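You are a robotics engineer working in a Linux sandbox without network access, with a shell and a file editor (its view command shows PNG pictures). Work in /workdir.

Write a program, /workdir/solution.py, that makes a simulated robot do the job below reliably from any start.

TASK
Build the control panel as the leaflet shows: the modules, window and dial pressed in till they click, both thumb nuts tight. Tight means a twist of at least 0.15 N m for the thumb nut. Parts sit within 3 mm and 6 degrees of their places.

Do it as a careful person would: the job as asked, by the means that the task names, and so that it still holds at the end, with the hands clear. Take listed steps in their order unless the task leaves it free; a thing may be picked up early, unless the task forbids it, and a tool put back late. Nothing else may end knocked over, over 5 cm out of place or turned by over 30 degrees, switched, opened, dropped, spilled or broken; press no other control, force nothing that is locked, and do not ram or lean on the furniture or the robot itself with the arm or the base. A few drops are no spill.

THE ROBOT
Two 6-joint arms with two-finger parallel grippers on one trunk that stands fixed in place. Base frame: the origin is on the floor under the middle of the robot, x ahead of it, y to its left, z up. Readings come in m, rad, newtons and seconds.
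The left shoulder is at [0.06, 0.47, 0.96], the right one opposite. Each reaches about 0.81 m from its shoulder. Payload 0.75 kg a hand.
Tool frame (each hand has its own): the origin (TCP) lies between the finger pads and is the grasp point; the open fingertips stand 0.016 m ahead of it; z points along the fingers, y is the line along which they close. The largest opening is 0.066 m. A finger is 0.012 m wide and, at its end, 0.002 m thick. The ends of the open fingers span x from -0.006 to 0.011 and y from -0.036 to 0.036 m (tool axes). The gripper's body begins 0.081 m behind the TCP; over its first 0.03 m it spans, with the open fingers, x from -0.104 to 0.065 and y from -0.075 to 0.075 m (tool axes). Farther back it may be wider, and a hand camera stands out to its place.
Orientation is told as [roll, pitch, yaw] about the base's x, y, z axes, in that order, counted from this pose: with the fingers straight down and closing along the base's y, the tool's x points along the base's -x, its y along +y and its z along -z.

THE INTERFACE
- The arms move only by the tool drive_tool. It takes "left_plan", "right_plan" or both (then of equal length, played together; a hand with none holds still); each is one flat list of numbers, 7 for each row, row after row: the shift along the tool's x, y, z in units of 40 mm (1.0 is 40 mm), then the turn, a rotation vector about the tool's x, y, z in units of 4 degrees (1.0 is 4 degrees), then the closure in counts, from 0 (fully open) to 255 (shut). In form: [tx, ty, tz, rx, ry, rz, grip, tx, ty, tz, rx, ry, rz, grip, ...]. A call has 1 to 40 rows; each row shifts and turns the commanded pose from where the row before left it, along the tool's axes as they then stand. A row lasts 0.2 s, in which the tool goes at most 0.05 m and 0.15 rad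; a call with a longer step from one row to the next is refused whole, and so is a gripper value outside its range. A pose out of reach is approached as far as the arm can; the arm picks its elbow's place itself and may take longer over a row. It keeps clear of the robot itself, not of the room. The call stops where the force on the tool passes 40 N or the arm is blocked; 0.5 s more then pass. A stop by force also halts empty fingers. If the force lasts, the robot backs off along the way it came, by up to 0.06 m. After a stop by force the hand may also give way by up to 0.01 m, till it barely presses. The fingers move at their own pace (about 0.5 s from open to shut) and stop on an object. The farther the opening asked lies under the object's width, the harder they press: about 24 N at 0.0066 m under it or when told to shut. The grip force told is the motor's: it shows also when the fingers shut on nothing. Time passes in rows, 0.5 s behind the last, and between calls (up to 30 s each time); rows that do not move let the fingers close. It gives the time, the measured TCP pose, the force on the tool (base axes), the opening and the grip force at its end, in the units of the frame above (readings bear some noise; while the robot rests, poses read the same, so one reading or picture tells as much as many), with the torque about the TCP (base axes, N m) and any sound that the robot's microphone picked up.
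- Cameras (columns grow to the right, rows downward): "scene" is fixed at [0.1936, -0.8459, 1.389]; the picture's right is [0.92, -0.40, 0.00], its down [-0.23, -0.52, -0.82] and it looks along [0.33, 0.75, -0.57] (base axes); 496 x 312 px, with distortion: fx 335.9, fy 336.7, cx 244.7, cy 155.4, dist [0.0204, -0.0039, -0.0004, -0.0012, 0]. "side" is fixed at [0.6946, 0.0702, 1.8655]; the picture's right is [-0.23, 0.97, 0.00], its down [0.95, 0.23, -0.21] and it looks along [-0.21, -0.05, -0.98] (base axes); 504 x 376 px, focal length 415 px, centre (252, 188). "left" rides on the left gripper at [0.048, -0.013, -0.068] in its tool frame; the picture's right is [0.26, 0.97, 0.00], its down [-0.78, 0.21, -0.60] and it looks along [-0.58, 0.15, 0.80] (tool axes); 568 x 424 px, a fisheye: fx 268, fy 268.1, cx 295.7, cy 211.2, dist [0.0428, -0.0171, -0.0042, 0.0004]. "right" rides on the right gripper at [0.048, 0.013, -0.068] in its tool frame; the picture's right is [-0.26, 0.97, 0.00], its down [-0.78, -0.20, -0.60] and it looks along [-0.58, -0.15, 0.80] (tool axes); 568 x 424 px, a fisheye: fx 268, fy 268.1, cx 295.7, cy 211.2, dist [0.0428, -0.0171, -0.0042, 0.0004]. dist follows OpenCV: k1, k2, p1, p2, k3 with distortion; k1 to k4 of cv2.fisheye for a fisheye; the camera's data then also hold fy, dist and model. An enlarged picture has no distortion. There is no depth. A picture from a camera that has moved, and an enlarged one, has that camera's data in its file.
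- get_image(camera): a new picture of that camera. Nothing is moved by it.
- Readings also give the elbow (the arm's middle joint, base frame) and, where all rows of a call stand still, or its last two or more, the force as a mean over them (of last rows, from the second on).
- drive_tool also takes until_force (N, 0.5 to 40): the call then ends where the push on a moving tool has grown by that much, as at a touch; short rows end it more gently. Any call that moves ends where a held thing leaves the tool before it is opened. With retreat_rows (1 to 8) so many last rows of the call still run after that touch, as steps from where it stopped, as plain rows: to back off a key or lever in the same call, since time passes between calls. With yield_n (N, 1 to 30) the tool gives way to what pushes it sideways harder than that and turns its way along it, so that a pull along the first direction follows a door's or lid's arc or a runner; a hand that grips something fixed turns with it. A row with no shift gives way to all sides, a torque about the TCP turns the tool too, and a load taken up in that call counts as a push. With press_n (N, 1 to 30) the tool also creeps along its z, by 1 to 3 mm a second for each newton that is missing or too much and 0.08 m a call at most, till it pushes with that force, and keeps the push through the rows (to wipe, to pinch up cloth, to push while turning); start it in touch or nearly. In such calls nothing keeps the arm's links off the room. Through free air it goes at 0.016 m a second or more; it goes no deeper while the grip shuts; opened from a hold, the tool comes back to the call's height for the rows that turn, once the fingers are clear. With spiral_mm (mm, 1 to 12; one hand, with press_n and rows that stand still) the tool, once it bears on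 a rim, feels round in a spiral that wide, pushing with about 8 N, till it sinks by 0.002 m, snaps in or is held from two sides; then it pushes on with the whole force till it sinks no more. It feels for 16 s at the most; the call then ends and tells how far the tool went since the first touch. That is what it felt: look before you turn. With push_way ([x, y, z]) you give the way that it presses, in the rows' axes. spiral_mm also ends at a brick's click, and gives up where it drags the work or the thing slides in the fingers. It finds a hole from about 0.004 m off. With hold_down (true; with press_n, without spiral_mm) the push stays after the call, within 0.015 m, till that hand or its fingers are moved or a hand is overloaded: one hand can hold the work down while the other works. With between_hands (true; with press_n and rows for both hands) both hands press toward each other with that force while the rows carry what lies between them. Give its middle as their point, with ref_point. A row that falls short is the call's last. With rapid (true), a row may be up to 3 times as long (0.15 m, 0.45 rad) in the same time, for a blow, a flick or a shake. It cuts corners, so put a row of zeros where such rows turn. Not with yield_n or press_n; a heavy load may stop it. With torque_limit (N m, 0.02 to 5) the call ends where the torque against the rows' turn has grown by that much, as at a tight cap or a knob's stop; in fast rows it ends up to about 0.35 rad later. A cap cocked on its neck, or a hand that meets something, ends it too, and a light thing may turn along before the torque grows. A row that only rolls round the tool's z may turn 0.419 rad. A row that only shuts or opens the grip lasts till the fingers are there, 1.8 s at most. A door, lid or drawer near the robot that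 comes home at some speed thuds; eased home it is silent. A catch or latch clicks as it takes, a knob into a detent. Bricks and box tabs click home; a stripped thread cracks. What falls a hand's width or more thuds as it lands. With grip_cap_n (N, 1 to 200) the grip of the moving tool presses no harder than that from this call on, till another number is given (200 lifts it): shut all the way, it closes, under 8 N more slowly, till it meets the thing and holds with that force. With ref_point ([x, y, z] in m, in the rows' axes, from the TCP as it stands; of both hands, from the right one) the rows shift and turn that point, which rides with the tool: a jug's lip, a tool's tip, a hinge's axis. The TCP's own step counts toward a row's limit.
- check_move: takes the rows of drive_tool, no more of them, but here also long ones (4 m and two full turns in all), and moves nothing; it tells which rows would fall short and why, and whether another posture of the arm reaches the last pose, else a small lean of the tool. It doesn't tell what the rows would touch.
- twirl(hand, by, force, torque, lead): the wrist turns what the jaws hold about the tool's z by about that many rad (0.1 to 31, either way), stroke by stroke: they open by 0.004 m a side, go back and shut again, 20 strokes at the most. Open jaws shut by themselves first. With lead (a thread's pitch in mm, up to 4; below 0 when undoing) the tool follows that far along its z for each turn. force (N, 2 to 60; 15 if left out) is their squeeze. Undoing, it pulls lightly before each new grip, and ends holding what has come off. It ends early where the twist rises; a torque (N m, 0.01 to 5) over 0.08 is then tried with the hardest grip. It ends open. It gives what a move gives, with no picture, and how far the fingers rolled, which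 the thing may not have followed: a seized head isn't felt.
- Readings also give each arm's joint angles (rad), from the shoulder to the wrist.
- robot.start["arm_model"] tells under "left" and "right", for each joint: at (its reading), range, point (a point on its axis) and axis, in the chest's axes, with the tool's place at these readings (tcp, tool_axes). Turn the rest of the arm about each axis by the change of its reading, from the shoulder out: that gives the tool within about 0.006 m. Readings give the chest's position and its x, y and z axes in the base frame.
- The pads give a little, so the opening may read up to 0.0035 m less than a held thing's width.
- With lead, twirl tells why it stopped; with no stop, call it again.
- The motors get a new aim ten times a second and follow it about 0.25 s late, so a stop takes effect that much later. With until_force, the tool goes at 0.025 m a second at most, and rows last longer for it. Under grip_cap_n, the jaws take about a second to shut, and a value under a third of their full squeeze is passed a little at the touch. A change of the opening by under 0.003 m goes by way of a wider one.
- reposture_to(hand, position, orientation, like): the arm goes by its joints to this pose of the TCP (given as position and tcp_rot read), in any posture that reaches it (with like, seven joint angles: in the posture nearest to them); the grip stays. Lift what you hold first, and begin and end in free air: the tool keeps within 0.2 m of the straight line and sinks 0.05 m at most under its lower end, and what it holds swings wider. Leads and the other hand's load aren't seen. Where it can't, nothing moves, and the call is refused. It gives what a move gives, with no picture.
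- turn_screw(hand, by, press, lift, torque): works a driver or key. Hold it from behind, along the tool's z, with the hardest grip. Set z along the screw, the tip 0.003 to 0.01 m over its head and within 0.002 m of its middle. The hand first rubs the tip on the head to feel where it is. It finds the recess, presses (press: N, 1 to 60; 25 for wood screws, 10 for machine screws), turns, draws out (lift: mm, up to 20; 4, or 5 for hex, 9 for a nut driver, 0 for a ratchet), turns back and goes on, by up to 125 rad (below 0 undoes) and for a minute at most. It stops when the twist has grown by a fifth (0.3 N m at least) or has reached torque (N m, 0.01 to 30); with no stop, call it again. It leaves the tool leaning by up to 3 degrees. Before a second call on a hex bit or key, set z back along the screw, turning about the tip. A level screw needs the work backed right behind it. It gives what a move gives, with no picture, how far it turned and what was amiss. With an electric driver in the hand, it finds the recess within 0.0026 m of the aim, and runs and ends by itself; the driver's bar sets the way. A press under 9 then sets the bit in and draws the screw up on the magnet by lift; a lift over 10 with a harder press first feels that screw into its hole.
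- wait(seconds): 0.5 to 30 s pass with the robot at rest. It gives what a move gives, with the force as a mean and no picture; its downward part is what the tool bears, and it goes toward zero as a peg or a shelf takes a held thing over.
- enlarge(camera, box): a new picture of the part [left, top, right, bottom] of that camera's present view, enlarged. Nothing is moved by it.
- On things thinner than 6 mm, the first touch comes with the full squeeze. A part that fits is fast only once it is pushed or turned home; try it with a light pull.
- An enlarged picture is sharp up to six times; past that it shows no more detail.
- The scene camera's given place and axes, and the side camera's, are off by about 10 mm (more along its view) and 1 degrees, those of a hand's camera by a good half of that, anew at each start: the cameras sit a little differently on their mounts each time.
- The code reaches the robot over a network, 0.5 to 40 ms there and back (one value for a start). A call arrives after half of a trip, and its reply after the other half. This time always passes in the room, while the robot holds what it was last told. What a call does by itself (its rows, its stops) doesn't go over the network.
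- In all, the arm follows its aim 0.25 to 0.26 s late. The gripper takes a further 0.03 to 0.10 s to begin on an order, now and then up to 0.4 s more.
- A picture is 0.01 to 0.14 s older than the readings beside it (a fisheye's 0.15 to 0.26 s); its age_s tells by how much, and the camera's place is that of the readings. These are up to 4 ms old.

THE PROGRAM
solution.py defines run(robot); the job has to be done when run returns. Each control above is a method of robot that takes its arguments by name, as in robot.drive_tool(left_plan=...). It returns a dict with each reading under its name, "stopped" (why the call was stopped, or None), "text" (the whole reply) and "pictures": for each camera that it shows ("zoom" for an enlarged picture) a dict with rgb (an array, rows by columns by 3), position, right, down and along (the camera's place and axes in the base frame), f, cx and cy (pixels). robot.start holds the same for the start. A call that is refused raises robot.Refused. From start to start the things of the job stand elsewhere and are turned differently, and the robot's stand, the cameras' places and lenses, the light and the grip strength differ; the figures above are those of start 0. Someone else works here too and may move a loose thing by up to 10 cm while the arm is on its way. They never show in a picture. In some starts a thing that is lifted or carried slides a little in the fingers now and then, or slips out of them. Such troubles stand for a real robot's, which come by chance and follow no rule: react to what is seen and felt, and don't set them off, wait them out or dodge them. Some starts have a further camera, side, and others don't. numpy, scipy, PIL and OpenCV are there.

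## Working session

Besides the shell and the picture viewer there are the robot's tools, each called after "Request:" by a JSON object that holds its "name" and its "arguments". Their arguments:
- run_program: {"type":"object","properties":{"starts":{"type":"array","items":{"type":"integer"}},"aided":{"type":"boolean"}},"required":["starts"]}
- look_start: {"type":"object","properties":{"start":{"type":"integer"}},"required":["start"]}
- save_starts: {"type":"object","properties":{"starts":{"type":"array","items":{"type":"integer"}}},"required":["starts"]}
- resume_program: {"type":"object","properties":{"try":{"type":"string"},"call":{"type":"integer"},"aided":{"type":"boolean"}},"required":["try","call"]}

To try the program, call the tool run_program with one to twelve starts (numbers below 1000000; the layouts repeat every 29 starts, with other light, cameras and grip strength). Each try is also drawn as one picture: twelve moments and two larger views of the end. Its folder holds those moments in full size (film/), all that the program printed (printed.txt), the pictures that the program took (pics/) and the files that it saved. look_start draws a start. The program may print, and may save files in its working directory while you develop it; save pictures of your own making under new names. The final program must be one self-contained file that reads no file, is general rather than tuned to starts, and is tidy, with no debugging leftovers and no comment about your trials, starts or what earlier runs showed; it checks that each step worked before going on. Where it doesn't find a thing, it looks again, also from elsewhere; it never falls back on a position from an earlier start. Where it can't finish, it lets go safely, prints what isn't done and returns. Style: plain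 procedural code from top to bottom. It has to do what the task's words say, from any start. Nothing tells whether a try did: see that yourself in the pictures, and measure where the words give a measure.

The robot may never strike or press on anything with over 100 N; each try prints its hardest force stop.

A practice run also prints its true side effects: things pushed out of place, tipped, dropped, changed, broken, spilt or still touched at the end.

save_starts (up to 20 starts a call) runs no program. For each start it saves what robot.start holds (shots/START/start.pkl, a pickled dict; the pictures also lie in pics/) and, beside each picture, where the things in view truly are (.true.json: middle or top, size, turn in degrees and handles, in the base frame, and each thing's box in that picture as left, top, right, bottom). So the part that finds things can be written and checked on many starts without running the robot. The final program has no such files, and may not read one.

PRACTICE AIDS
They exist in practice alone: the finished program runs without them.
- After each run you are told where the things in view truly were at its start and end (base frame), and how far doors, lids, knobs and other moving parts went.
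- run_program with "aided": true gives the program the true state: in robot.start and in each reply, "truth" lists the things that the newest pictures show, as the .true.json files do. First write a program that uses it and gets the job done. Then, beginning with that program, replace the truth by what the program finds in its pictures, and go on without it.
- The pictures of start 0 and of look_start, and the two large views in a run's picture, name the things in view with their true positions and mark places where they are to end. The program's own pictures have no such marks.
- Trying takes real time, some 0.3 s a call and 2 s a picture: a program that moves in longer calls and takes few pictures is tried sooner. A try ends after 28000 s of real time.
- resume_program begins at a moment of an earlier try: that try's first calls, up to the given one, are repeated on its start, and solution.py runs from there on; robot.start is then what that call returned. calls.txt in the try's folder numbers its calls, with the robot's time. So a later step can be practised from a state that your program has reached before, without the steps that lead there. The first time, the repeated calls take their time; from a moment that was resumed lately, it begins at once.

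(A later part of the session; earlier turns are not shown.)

```bash
cd /workdir; ls; wc -l src/*
```

```text
build.sh
dev
ins.py
mkres.py
n.sh
pics
res.py
runs
s.py
sh.py
shots
solution.py
solution_035.py
solution_038.py
solution_tidy_038.py
solution_tidy_047.py
src
src_035
src_036
src_038
src_045
src_047
src_ctx10
src_ctx11
start0
t.py
tmp
v.py
    66 src/00_head.py
   134 src/10_shapes.py
   133 src/20_parts.py
   166 src/30_vision.py
   211 src/35_finding.py
   183 src/40_arms.py
   213 src/45_planning.py
   191 src/50_looking.py
   335 src/60_knowing.py
   421 src/70_handling.py
    89 src/75_nuts.py
   155 src/77_dial.py
   282 src/80_job.py
  2579 total
```

```bash
cd /workdir; cat src/35_finding.py src/60_knowing.py
```

```text
# ---------------------------------------------------------------- finding things

# How much wider a colour's bounds are under the hand.
IN_SHADOW = np.array([[-0.12, 0.08], [-0.16, 0.08], [-2.5, 0.5]])
WOOD = np.array([[0.1, 0.6], [-1.2, -0.12], [-2.5, 1.2]])


def ground(station, spots):
    """The height of the mat, or of the table beside it."""
    x, y = np.moveaxis((spots[..., :2] - station[:2, 3]) @ station[:2, :2], -1, 0)
    low = STATION["corners"][0]
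    return station[2, 3] + low[2] * ((np.abs(x) > -low[0]) | (y < low[1]))


def pixels_of(view, points):
    return project(view, carry(inverse(view["pose"]), points))


def has_colour(view, colours, bounds):
    """How well the colours lie within the bounds, from 0 to 1."""
    red, green, blue = np.moveaxis(np.log(colours + 6) - view["white"], -1, 0)
    shades = np.stack([red - green, blue - green, green], -1)
    outside = np.maximum(bounds[:, 0] - shades, shades - bounds[:, 1]) / [0.03, 0.03, 0.3]
    return np.clip(0.5 - outside.max(-1), 0, 1)


def upward(axis):
    """The least turn that brings the axis upright."""
    about = np.cross(axis, Z) + 1e-9 * X
    return turn(about / np.linalg.norm(about) * np.arccos(np.clip(axis[2], -1, 1)))


def resting(model, rotation, spot, height):
    """The pose of a model so turned, with its middle over the spot and its lowest point at the height."""
    return frame(rotation, [*(spot[:2] - rotation[:2] @ model["middle"]), height - (model["skin"] @ rotation[2]).min()])


def level_maps(views, bounds, spots, heights):
    """The edges' doubled directions and the colour's match, as the views show them at these heights."""
    total, count = np.zeros((*heights.shape, 3), np.float32), np.full(heights.shape, 1e-6, np.float32)
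    for view in views:
        pixels = pixels_of(view, np.dstack([spots, heights]))
        image = cv2.GaussianBlur(sample(view["smooth"], pixels), (0, 0), 0.5)
        seen = in_sight(view, pixels.reshape(-1, 2)).reshape(heights.shape)
        total += np.dstack([directions(image, view["noise"]), has_colour(view, image, bounds)]) * seen[..., None]
        count += seen
    return total / count[..., None]


def field_of(view):
    """The lower and upper corner of the stretch of bench that the view shows well."""
    half = 0.35 * min(view["free"].shape) / view["f"] * np.linalg.norm(view["target"] - view["pose"][:3, 3])
    return view["target"][:2] + [[-half], [half]]


def template(model, pose, cell):
    """The model seen from above: the height of its outline, the outline's places and directions, and its patch."""
    half = int(model["radius"] / cell) + 5
    line = outline({"pose": frame(np.diag([1, -1, -1]), 5 * Z), "f": 5 / cell, "centre": 0}, model, pose, clip=False)
    wanted = (line["normals"] @ [1, -1j]) ** 2 * line["weight"] / line["weight"].sum()
    window = np.dstack(np.meshgrid(*[np.arange(-half, half + 1) * cell] * 2))
    inside = np.isfinite(top_heights(model, pose, window.reshape(-1, 2))).reshape(window.shape[:2])
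    border = ndimage.binary_dilation(inside, iterations=4) & ~inside
    patch = (0.4 * inside / inside.sum() - 0.15 * border / border.sum()).astype(np.float32)
    return np.median(carry(pose, line["points"])[:, 2]), line["pixels"] @ [1, -1j], wanted, patch


def kernels(places, wanted, patch, yaw):
    """A template turned by the yaw, as one kernel for each of the level maps."""
    half, turned, edges = len(patch) // 2, np.round(places * np.exp(1j * yaw)), np.zeros(patch.shape, np.complex64)
    np.add.at(edges, (half + turned.imag.astype(int), half + turned.real.astype(int)), wanted * np.exp(2j * yaw))
    turning = cv2.getRotationMatrix2D((half, half), -yaw / DEG, 1)
    return edges.real.copy(), edges.imag.copy(), cv2.warpAffine(patch, turning, patch.shape)


def scan(groups, kind, station, yaws=None):
    """The poses at which the kind's outline and colour best match a group of views, the best first."""
    model, found = kind["model"], []
    cell, foot = np.clip(model["radius"] / 18, MM, 2 * MM), model["corners"][0, 2]
    for up in kind["ups"]:
        folds = kind["folds"] if up[2] else 1 if model is SELECTOR else 2
        turns = np.arange(0, 2 * np.pi / folds, 2.5 * cell / model["radius"]) if folds else np.zeros(1)
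        turns = turns if yaws is None else yaws
        level, *pattern = template(model, resting(model, upward(up), np.zeros(2), foot), cell)
        for views in groups:
            corners = np.vstack([field_of(view) for view in views])
            spots = np.dstack(np.meshgrid(*[np.arange(*ends, cell) for ends in zip(corners.min(0), corners.max(0))]))
            floor = ground(station, spots)
            maps = cv2.split(level_maps(views, kind["colour"], spots, cv2.blur(floor, (31, 31)) + level))
            if cv2.blur(maps[2], (7, 7)).max() < 0.4:
                continue
            best, best_yaw = np.full(floor.shape, -1, np.float32), np.zeros(floor.shape)
            for yaw in turns:
                score = sum(cv2.filter2D(m, -1, k, borderType=cv2.BORDER_CONSTANT) for m, k in zip(maps, kernels(*pattern, yaw)))
                best_yaw[score > best] = yaw
                best = np.maximum(best, score)
            for i, j in np.argwhere((best == cv2.dilate(best, np.ones((11, 11)))) & (best > 0.35)):
                pose = resting(model, turn(Z * best_yaw[i, j]) @ upward(up), spots[i, j], floor[i, j] + foot)
                found.append((best[i, j] + 0.15 * up[2] - 0.1, pose))
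    return sorted(found, key=lambda f: -f[0])


def colour_share(view, kind, pose, leeway=0.0):
    """How much of the thing's side that faces the camera has its colour."""
    model = kind["model"]
    eye = carry(inverse(pose), view["pose"][:3, 3])
    ways = unit(model["middle"] + 0.7 * (model["skin"] - model["middle"]) - eye)
    lengths = first_hit(model, np.broadcast_to(eye, ways.shape), ways)
    pixels = pixels_of(view, carry(pose, eye + ways[np.isfinite(lengths)]))
    pixels = pixels[in_sight(view, pixels)]
    return has_colour(view, sample(view["smooth"], pixels[None]), kind["colour"] + leeway).mean() if len(pixels) else 0.0


def is_on_table(views, station, pose):
    """Whether the pose lies over the mat, or in front of it with the table's wood to both sides."""
    x, y, _ = carry(inverse(station), pose[:3, 3])
    spots = carry(station, np.linspace([x - 0.09, y, -0.009], [x + 0.09, y, -0.009], 30))
    return y > -0.228 or any(
        has_colour(view, sample(view["smooth"], pixels[None]), WOOD)[0] @ in_sight(view, pixels) > 8
        for view, pixels in ((view, pixels_of(view, spots)) for view in views))


def has_stripe(view, pose):
    """Whether an orange stripe runs along the top of a display at that pose."""
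    x, y = np.mgrid[-30:31:5, -13:14]
    spots = carry(pose, np.dstack([x, y, 0 * x + 18]) * MM)
    red, _, blue = np.median(np.log(sample(view["smooth"], pixels_of(view, spots)) + 6), axis=0).T
    return pose[2, 2] > 0.7 and np.max(red - blue) > np.median(red - blue) + 0.2


def identify(views, kind, guess, others):
    """Fits a guess in all views that show it. Gives how convincing it is, and its pose."""
    model = kind["model"]
    middle = carry(guess, model["middle"][None])
    results = []
    for view in views:
        if in_sight(view, pixels_of(view, middle))[0]:
            pose = slide(view, model, guess, 0.005 * view["f"] / np.linalg.norm(middle - view["pose"][:3, 3]), 1, others)[1]
            found = fit(view, model, pose, spread(2, 8), others, 8)
            if found["share"]:
                stripe = model is DISPLAY and has_stripe(view, found["pose"])
                results.append((found["share"] + 0.6 * (colour_share(view, kind, found["pose"]) + stripe), found["pose"]))
    if not results:
        return 0.0, guess
    return np.mean([score for score, _ in results]), max(results, key=lambda r: r[0])[1]


def orientations(kind, step):
    """The ways in which a thing can lie, with its tilt in steps of so many degrees."""
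    folds = kind["folds"]
    for tilt in np.arange(0, 91 if kind["reversible"] or len(kind["ups"]) == 1 else 181, step) * DEG:
        on_end = abs(np.sin(tilt)) < 0.01
        sides = [0] if on_end or not folds else np.arange(0, 359 / folds, step / np.sin(tilt)) * DEG
        yaws = np.arange(0, 359 / (folds or 359) if on_end else 359, 6 if kind["model"]["radius"] > 0.03 else 10) * DEG
        for side in sides:
            for yaw in yaws:
                yield turn(Z * yaw) @ turn(-Y * tilt) @ turn(-Z * side)


def reoriented(model, pose, rotation):
    """The pose with another rotation and the same middle."""
    return frame(rotation, carry(pose, model["middle"]) - rotation @ model["middle"])


def likeliness(kind, pose):
    """A little for standing upright, and much against standing on its head, or on its edge if it is flat."""
    upness = abs(pose[2, 2]) if kind["reversible"] else pose[2, 2]
    return 0.02 * upness - 0.15 * (upness < (0.6 if len(kind["ups"]) == 1 and not kind["reversible"] else -0.8))


def with_mark(view, pose):
    """The dial's pose turned so that its y runs along the red mark."""
    spots = np.mgrid[-20:20:0.3, -20:20:0.3, 20.2:21].reshape(3, -1).T
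    spots = spots[np.linalg.norm(spots[:, :2], axis=1) < 19]
    red, green, _ = np.log(sample(view["smooth"], pixels_of(view, carry(pose, spots[None] * MM)))[0] + 20).T
    redness = red - green - np.median(red - green)
    weights = np.clip(redness / redness.max(), 0.35, 0.55) - 0.35
    way = np.linalg.eigh(np.cov(spots[:, :2].T, aweights=weights, ddof=0))[1][:, 1]
    x, y = way * np.sign(weights @ spots[:, :2] @ way)
    note(" mark", redness.max(), np.arctan2(-x, y) / DEG)
    return pose @ frame(turn(Z * np.arctan2(-x, y)))


def buried_share(model, pose, others):
    """How much of the model's core would lie within the other things or under them."""
    core = carry(pose, model["middle"] + 0.6 * (model["skin"] - model["middle"]))
    tops = np.max([0 * core[:, 2], *(top_heights(*other, core[:, :2]) for other in others)], axis=0)
    return np.mean(tops > core[:, 2] + 3 * MM)


def recognise(view, kind, guesses, shift, others=(), doubt=spread(4, 8), count=10):
    """The best of the guesses, each free to be shift mm off. The first, and so many promising ones, are fitted.

    Gives how convincing it is, and its pose.
    """
    model = kind["model"]
    scale = view["f"] / np.linalg.norm(carry(guesses[0], model["middle"]) - view["pose"][:3, 3])
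    shrink = int(np.clip(min(model["radius"], 0.025) * scale / 18, 2, 8))
    slid = [slide(view, model, guess, shift * MM * scale, shrink, others) for guess in guesses]
    best = sorted(slid, key=lambda s: -s[0] - likeliness(kind, s[1]))[:count]
    doubt, results = doubt / (1 + (0.4 * MM * scale) ** 2), []
    for pose, favour in [(guesses[0], 0.02), (slid[0][1], 0.02)] + [(pose, 0) for _, pose in best]:
        found = fit(view, model, pose, doubt, others, 3 * shrink + 4)
        found = fit(view, model, found["pose"], doubt, others, 8)
        score = found["share"] * min(1.0, 0.5 + 2.5 * colour_share(view, kind, found["pose"], IN_SHADOW))
        score *= 1 - buried_share(model, found["pose"], others)
        results.append((score + favour + likeliness(kind, found["pose"]), score, found["pose"]))
    _, score, pose = max(results, key=lambda r: r[0])
    return score + min(0, likeliness(kind, pose)), with_mark(view, pose) if model is DIAL else pose


# ---------------------------------------------------------------- keeping track of the things

def new_thing(name, pose=None):
    return dict(KINDS[name], name=name, pose=pose, seat=None, handled=False, upended=False, failed=[])


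def things_named(bench, name):
    return [thing for thing in bench["things"] if thing["name"] == name]


def middle_of(thing):
    return carry(thing["pose"], thing["model"]["middle"])


def is_near(thing, point, distance):
    return thing["pose"] is not None and np.linalg.norm(middle_of(thing) - point) < distance


def is_large(thing):
    return thing["model"]["radius"] > 0.1


def neighbours(bench, thing, pose):
    """The things that may hide some of the thing at that pose."""
    return [(other["model"], other["pose"]) for other in bench["things"]
            if other is not thing and other["pose"] is not None
            and np.linalg.norm(other["pose"][:3, 3] - pose[:3, 3]) < thing["model"]["radius"] + other["model"]["radius"] + 0.04]


def nearest_arm(bench, point):
    return min(bench["arms"], key=lambda arm: np.linalg.norm(point - arm["shoulder"])
               + 0.3 * np.linalg.norm(point - tool_pose(arm)[:3, 3]))


def travel(bench, arm, pose):
    """Takes the tool and its load over all obstacles to the pose, or as near above it as there is room."""
    for other in bench["arms"]:
        if other is not arm and not other["waiting"]:
            park(other)
    hold, start = bench["hold"], tool_pose(arm)
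    points = np.vstack([hand_points(gap) for gap in (arm["gap"], FULL_GAP * (1 - arm["grip"] / 255))])
    if hold:
        points = np.vstack([points, carry(inverse(hold["grip"]), hold["thing"]["model"]["skin"])])
    heights = widened(height_map(bench, [hold["thing"]] if hold else []), 15)
    heights = np.maximum(heights, bench["station"][2, 3] + 0.022)

    def least_height(tool):
        spots = carry(tool, points)
        return tool[2, 3] + (heights[cells(spots)] - spots[:, 2]).max()

    top = max(least_height(tool) for tool in between(arm, start, pose, 0.4)) + 0.018
    over = [shifted(tool, max(top - tool[2, 3], 0) * Z) for tool in (start, pose)]
    get_in_step(arm)
    move(arm, *over, pose, rest=2)
    if np.linalg.norm(difference(pose, tool_pose(arm))[:3]) > 8 * MM:
        note(" astray", difference(pose, tool_pose(arm)) / U)
        get_in_step(arm)
        move(arm, pose, rest=2)
    if hold:
        hold["thing"]["pose"] = tool_pose(arm) @ inverse(hold["grip"])


def look_at(bench, arm, target, distance, margin, twist=0.0, lean=-5.0, roll=0.0):
    """Takes an open hand's camera to about that distance from the target, and looks."""
    heights = widened(height_map(bench), 15)
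    for distance in distance + np.arange(0, 0.1, 0.01):
        pose = viewpoint(arm, target, distance, twist, lean, roll, 17)
        points = carry(pose, hand_points(FULL_GAP))
        if (points[:, 2] > heights[cells(points)] + 0.012).all():
            break
    set_gap(arm, FULL_GAP)
    travel(bench, arm, pose)
    return look(arm, target, margin)


def survey(bench, shift=0.0, twist=0.0, rows=(-0.13, 0.04)):
    """Pictures of the bench from above, apart from where the leaflet stands."""
    targets = [carry(bench["station"], np.array([x, y, 0]))
               for x in np.arange(-0.45, 0.5, 0.18) + shift for y in rows if y < 0.1 or abs(x) > 0.2]
    views = []
    for arm in bench["arms"][::-1]:
        for target in sorted((t for t in targets if t[1] * arm["shoulder"][1] > 0), key=lambda t: abs(t[1])):
            x, y, _ = target - arm["shoulder"]
            views.append(look_at(bench, arm, target, 0.29, 0.16, twist - np.arctan2(y, x) / DEG))
    return views


def is_taken(bench, thing, pose):
    """Whether something else is known to be where the thing is guessed to be."""
    middle = carry(pose, thing["model"]["middle"])
    x, y, _ = carry(inverse(bench["station"]), middle)
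    behind = middle + 0.018 * bench["station"][:3, 1]
    if abs(x) > 0.57 or bench["fixtures"][cells(behind)] > bench["station"][2, 3] + 0.012:
        return True
    if any(np.hypot(*(body["section"][0][:2] - [x, y])) < 11 * MM for body in STATION["solids"]):
        return True
    if any(name == thing["name"] and np.linalg.norm((spot - middle)[:2]) < 0.01 for name, spot in bench["mistakes"]):
        return True
    return not is_large(thing) and any(
        (np.abs(carry(inverse(other["pose"]), middle) - other["model"]["middle"]) < other["model"]["size"] / 2
         + 0.02 * np.abs(other["pose"][2, :3])).all()
        for other in bench["things"] if other["pose"] is not None and not (thing["handled"] and is_large(other)))


def search(bench, views, things):
    """Gives the things the most convincing poses that the views show for them.

    Where two kinds claim one place, the one that has less to fall back on gets it.
    """
    options = []
    for thing in things:
        thing["pose"] = None
    for name in dict.fromkeys(thing["name"] for thing in things):
        alike, guesses, found = [thing for thing in things if thing["name"] == name], [], []
        thing = max(alike, key=lambda thing: thing["handled"])
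        for score, pose in scan([views] if is_large(thing) else [[view] for view in views], thing, bench["station"]):
            known = any(np.linalg.norm(difference(pose, other)[:3]) < 8 * MM for _, other in guesses)
            if (len(guesses) < len(alike) + 7 and not known and not is_taken(bench, thing, pose)
                    and is_on_table(views, bench["station"], pose)):
                guesses.append((score, pose))
        for score, guess in guesses[:1 if is_large(thing) else None]:
            support, pose = (1, guess) if is_large(thing) else identify(views, thing, guess, neighbours(bench, thing, guess))
            if score + support > 1.45:
                found.append((score + support, pose))
        found.sort(key=lambda option: -option[0])
        middles = np.array([carry(pose, thing["model"]["middle"]) for _, pose in found])
        scores = [score for k, (score, _) in enumerate(found) if (np.linalg.norm(middles[:k] - middles[k], axis=1) > 0.014).all()]
        spare = (scores[len(alike):] + [1.45])[0]
        options += [(score + 0.5 * max(score - spare, 0) + 0.6 * (thing["model"]["radius"] > 0.02), score, alike, pose)
                    for score, pose in found]
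    for _, score, alike, pose in sorted(options, key=lambda option: -option[0]):
        thing = next((thing for thing in alike if thing["pose"] is None and not is_taken(bench, thing, pose)), None)
        if thing:
            thing["pose"] = pose
            note(" search", thing["name"], score, middle_of(thing) / MM)


def take_stock(arms, board):
    """Finds the station round the board, and the things on it."""
    station = frame(turn(-Z * np.pi / 2), board[:3, 3] + [0.137, 0, -0.009])
    bench = {"arms": arms, "station": station, "hold": None, "mistakes": [], "sounds": [], "lane": [],
             "fixtures": np.full(MAP_SPOTS.shape[:2], station[2, 3], np.float32),
             "things": [new_thing("housing"), new_thing("circuit board", board)] + [new_thing(s[0]) for s in STEPS[1:]]}
    for arm in arms:
        arm["rack"], arm["sounds"] = station @ RACK_CORNER, bench["sounds"]
    views = survey(bench)
    station = bench["station"] = scan([views], KINDS["station"], station, np.arange(-110, -70, 0.5) * DEG)[0][1]
    bench["fixtures"] = ground(station, MAP_SPOTS).astype(np.float32)
    stamp(bench["fixtures"], STATION, station)
    stamp(bench["fixtures"], LEAFLET, station @ LEAFLET_STAND)
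    x, y = np.mgrid[-0.44:0.44:0.01, -0.21:0.1:0.01].reshape(2, -1)
    mat = carry(station, np.c_[x, y, 0 * x][np.abs(x) > 0.16])
    for arm in arms:
        arm["rack"] = station @ RACK_CORNER
        seen = [(view, pixels_of(view, mat)) for view in views if view["white"] is arm["white"]]
        colours = np.log(np.vstack([sample(v["smooth"], p[None])[0, in_sight(v, p)] for v, p in seen]) + 6)
        arm["white"][:] = np.median(colours - colours[:, 1:2], 0) + np.percentile(colours[:, 1], 70)
        note("arm", arm["errors"][:6] / DEG, arm["errors"][6:] / U, np.exp(arm["white"]))
    for large in (True, False):
        search(bench, views, [t for t in bench["things"] if t["pose"] is None and is_large(t) == large])
    return bench


def close_guesses(thing, pose, thorough):
    """The poses to try for a thing that lies about where the pose is."""
    model = thing["model"]
    if is_large(thing):
        tilts = (0, -3, 3, -6, 6, -10, 10)[:7 if thorough else 3]
        return [nudged(pose, np.r_[rise * MM * Z, pose[:3, :3] @ [2 * a, b, yaw] * DEG])
                for rise in (0, 7, -7) for a in tilts for b in tilts for yaw in (0, -1.5, 1.5)]
    spot, foot = carry(pose, model["middle"]), carry(pose, model["skin"])[:, 2].min()
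    return [pose] + [resting(model, rotation, spot, foot) for rotation in orientations(thing, 15 if thorough else 90)]


def tipped(thing, pose, angle):
    """The pose turned end over end by so many degrees. A block turns about its nearly square face."""
    return reoriented(thing["model"], pose, pose[:3, :3] @ turn(angle * DEG * (X if thing["model"] is RELAY else Y)))


def tidied(thing, pose):
    """Of the poses that look alike, the one with its top where it is thought to be, and if it is round, with its y level."""
    step = 90 if thing["name"] in BLOCKS else 180 if thing["reversible"] else 360
    top = thing["pose"][:3, 2] + (0 if thing["upended"] else 2) * Z
    pose = max((tipped(thing, pose, angle) for angle in range(0, 360, step)), key=lambda pose: pose[:3, 2] @ top)
    if len(thing["alike"]) >= 24:
        pose = pose @ frame(turn(Z * np.arctan2(pose[2, 1], pose[2, 0])))
    return pose


def with_dot(view, pose):
    """The buzzer's pose with its top at the end that has the light dot, and whether an end shows at all."""
    facing = unit(view["pose"][:3, 3] - pose[:3, 3]) @ pose[:3, 2]
    ends = [pose, reoriented(BUZZER, pose, pose[:3, :3] @ turn(np.pi * X))][::1 if facing > 0 else -1]
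    ring = rim((np.array([0, 0, 1, 1]), True), 0.4)[0]
    spots = (np.array([0.6, 3.6])[:, None, None] * ring + 15 * Z) * MM
    dot, face = np.median(np.log(sample(view["smooth"], pixels_of(view, carry(ends[0], spots))).mean(2) + 6), axis=1)
    note(" dot", facing, dot - face)
    return ends[int(dot - face < 0.15)], abs(facing) > 0.3


def grounded(bench, view, thing, pose):
    """The pose slid along the line of sight so that the thing neither floats nor sinks into the bench."""
    skin = carry(pose, thing["model"]["skin"])
    floating = (skin[:, 2] - widened(height_map(bench, [thing]), 6)[cells(skin)]).min() - 3 * MM
    sunk = ground(bench["station"], skin + 0.01 * unit(skin - pose[:3, 3])).min() - skin[:, 2].min() - 4 * MM
    sight = view["pose"][:3, 3] - pose[:3, 3]
    return shifted(pose, sight / sight[2] * (max(sunk, 0) - max(floating, 0)))


def examine(bench, thing):
    """Looks closely at where the thing should be, if need be from several sides. Tells whether it is there."""
    arm, pose, model, earlier = nearest_arm(bench, middle_of(thing)), thing["pose"], thing["model"], []
    for count, *angles in ((10, 0, 0, 0), (130, 70, 12, 9), (130, -70, 12, -9), (130, 0, 22, 0)):
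        view = look_at(bench, arm, carry(pose, model["middle"]), 0.14 + 0.7 * model["radius"], model["radius"] + 0.022, *angles)
        others = neighbours(bench, thing, pose)
        score, found = recognise(view, thing, close_guesses(thing, pose, False), 12, others)
        if score < 0.75:
            other = recognise(view, thing, close_guesses(thing, pose, True), 15, others, count=count // (1 + 5 * is_large(thing)))
            score, found = other if other[0] > score + 0.06 else (score, found)
        found, top_known = with_dot(view, found) if model is BUZZER else (found, True)
        found = tidied(thing, found if is_large(thing) else grounded(bench, view, thing, found))
        middle, axis = carry(found, model["middle"]), found[:3, 2]
        note(" examine", thing["name"], arm["name"], score, (middle - middle_of(thing)) / MM,
             "tilt", np.arccos(found[2, 2]) / DEG, "foot", (carry(found, model["skin"])[:, 2].min() - bench["station"][2, 3]) / MM)
        show(view, model, found, others, score)
        agreed = any(np.linalg.norm(middle - place) < 5 * MM and axis @ way > 0.98 for place, way in earlier)
        if score > 0.72 and axis[2] > 0.98 or score > (0.72 if is_large(thing) else 0.55) and agreed and top_known:
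            thing["pose"] = found
            return True
        if score > 0.55:
            earlier += [(middle, axis), (middle, -axis)][:1 + (thing["reversible"] or not top_known)]
            pose = found
    return False


def find(bench, thing):
    """Makes sure of the thing's pose: looks where it was, then round there, then over the whole bench."""
    last = None if thing["pose"] is None else middle_of(thing)
    if last is not None and examine(bench, thing):
        return
    for attempt in range(last is None, 4):
        if attempt:
            views = survey(bench, (-0.045, 0.045, 0)[attempt - 1], (-30, 30, 90)[attempt - 1], (-0.15, 0.02, 0.19))
        else:
            last[2] = bench["station"][2, 3]
            views = [look_at(bench, nearest_arm(bench, last), last, 0.27, 0.16, twist) for twist in (-45, 45)]
        bench["mistakes"] = []
        rivals = [other for other in bench["things"] if other["seat"] is None and not is_large(other)]
        for k in range(2):
            known = [(other, other["pose"]) for other in rivals if other is not thing]
            search(bench, views, rivals if attempt > 1 and not k and not is_large(thing) else [thing])
            for other, pose in known:
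                if other["pose"] is None and pose is not None and not is_taken(bench, other, pose):
                    other["pose"] = pose
            if thing["pose"] is None:
                break
            if examine(bench, thing):
                return
            bench["mistakes"].append((thing["name"], middle_of(thing)))
    thing["pose"] = None
    raise LookupError(f"the {thing['name']} isn't found")


def place_panel(bench, pose):
    """Moves the housing and all that is fitted to it."""
    for thing in bench["things"]:
        if thing["seat"] is not None:
            thing["pose"] = pose @ thing["seat"]


def panel_top(bench):
    """The uppermost large part of the panel."""
    return [thing for thing in bench["things"] if thing["seat"] is not None and is_large(thing)][-1]


def levelled(bench, pose, seat):
    """The pose of a large part, set level and to the height that its seat has while the housing stands on the mat."""
    return frame(turn(Z * yaw_of(pose)), [*pose[:2, 3], bench["station"][2, 3] + seat[2, 3]])


def sight_panel(bench, view):
    """Brings the panel's pose up to date from a view. Tells whether the view shows it."""
    top = panel_top(bench)
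    others, level = neighbours(bench, top, top["pose"]), levelled(bench, top["pose"], top["seat"])
    for shift, angle, needed in ((7, 1.5, 0.75), (24, 9, 0.55)):
        found = seek(view, top["model"], level, shift, angle, others, 0.3)
        if top["model"] is HOUSING:
            # The bare housing's edges are too dark and too much alike to show its height.
            guesses = (level, levelled(bench, found["pose"], top["seat"]))
            fits = [fit(view, HOUSING, guess, spread([3, 3, 0.1], [0.3, 0.3, 1]), others) for guess in guesses]
            found = fits[int(fits[1]["share"] > fits[0]["share"] + 0.04)]
        note(" panel", found["share"], difference(found["pose"], level) / U)
        doubt = np.linalg.inv(found["information"] + np.linalg.inv(spread(10, [0.3, 0.3, 1])))
        standing = found["pose"][2, 2] > 0.999 and abs(found["pose"][2, 3] - level[2, 3]) < 6 * MM
        if found["share"] > needed and np.trace(doubt[:3, :3]) < (1.5 * MM) ** 2 and standing:
            place_panel(bench, found["pose"] @ inverse(top["seat"]))
            show(view, top["model"], found["pose"], others, found["share"])
            return True
    show(view, top["model"], found["pose"], others, found["share"])
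    return False


def find_panel(bench):
    """Looks at the panel from above, and seeks it if it has been moved."""
    top, last = panel_top(bench), bench["things"][0]["pose"]
    for twist in (0, 60, -60):
        view = look_at(bench, nearest_arm(bench, middle_of(top)), middle_of(top), 0.26, 0.2, twist)
        if sight_panel(bench, view):
            return
        yaws = yaw_of(last) + np.arange(-60, 60, 1.5) * DEG
        for _, pose in scan([[view]], top, shifted(bench["station"], top["seat"][2, 3] * Z), yaws)[:4]:
            place_panel(bench, pose @ inverse(top["seat"]))
            if sight_panel(bench, view):
                return
        place_panel(bench, last)
    raise RuntimeError("the panel isn't where it was")


def find_front(bench):
    """Turns the housing's frame so that its front is the long wall with the light label."""
    housing = bench["things"][0]
    find(bench, housing)
    if housing["pose"][0, 1] < 0:
        housing["pose"] = housing["pose"] @ frame(turn(np.pi * Z))
    x, z = np.mgrid[-60:61:2, 6:15:2] * MM
    wall = carry(housing["pose"], np.dstack([x, 0 * x - 51 * MM, z]))
    view = look_at(bench, nearest_arm(bench, wall[30, 2]), wall[30, 2], 0.2, 0.08, lean=25)
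    light = np.log(sample(view["smooth"], pixels_of(view, wall)).mean(2) + 6)
    contrast = np.median(light[np.abs(x) < 0.024]) - np.median(light[np.abs(x) > 0.032])
    note(" label", contrast)
    housing["seat"] = np.eye(4)
    if contrast < 0.2:
        housing["pose"] = housing["pose"] @ frame(turn(np.pi * Z))
```

```bash
cd /workdir; cat dev/tr.py; cat tmp/s264.py
```

```text
# replay of a TIDY run from its pictures: from tr import *; bench=replay(RUN,START) (needs save_starts); view_at(bench,n)
import sys; sys.path.insert(0,'/workdir/dev')
from rp import *
import os
ST={}
_look=G['look']
def _set(arm,n):
    p=an.pic(ST['run'],n); tool=p['T']@inverse(arm['mount'])
    w=carry(tool,-.2*Z)-arm['shoulder']; q=np.array([np.arctan2(w[1],w[0])*arm['axes'][0][2],.5,1.1,0,1.5,0.]); 
    q[5]=min(np.arange(-3,3,.3),key=lambda a:np.linalg.norm(difference(tool,chain(arm,np.r_[q[:5],a])[0])[3:]))
    for _ in range(4): q=solve(arm,tool,q)
    arm['angles']=q; arm['gap']=FULL_GAP*(1-arm['grip']/255); arm['robot']=types.SimpleNamespace(enlarge=lambda **k:{'pictures':{'zoom':p}})
    return np.linalg.norm(difference(tool,chain(arm,q)[0]))
def _fake(arm,points,margin=0.):
    _set(arm,ST['ns'].pop(0)); return _look(arm,points,margin)
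def replay(r,s):
    ST['run']=(r,s); ST['all']=sorted(int(os.path.basename(f).split('_')[0]) for f in glob.glob(rundir((r,s))+'/pics/*zoom.png')); ST['ns']=list(ST['all'])
    f='/workdir/tmp/replay_%d_%d.pkl'%(r,s)
    if os.path.exists(f):
        b=pickle.load(open(f,'rb')); b['things']=[dict(KINDS[t['name']],**t) for t in b['things']]; return b
    for k in ('move','park','travel'): G[k]=lambda *a,**k:None
    G['look']=_fake
    robot=types.SimpleNamespace(start=pickle.load(open('/workdir/shots/%d/start.pkl'%s,'rb')))
    arms=[make_arm(robot,n) for n in('right','left')]; b=take_stock(arms,calibrate_arms(arms))
    pickle.dump(dict(b,arms=[dict(a,robot=None) for a in arms],things=[{k:v for k,v in t.items() if k not in KINDS[t['name']]} for t in b['things']]),open(f,'wb')); return b
def view_at(b,n,name=None):
    p=an.pic(ST['run'],n); v=make_view(p,p['T']); t=on_level(v,np.array([v['free'].shape[::-1]])/2,.749)[0]
    arm=b['arms'][int(t[1]>0) if name is None else int(name=='left')]; arm['grip']=0; _set(arm,n); v=_look(arm,t,.1); v['target']=on_level(v,np.array([v['free'].shape[::-1]])/2,.749)[0]; v['n']=n; return v
import sys; sys.path.insert(0,'/workdir/dev')
from tr import *
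b=replay(47,264)
print(b['station'][:3,3]*1e3,[a['errors'][:6]/DEG for a in b['arms']])
for t in b['things']: print(t['name'],None if t['pose'] is None else middle_of(t)*1e3,end='; ')
print()
for n in ST['all']:
    if 612<n<790 or n>985:
        v=view_at(b,n); print(n,np.round(v['target'][:2]*100).astype(int),int(v['f']),end=' | ')
```

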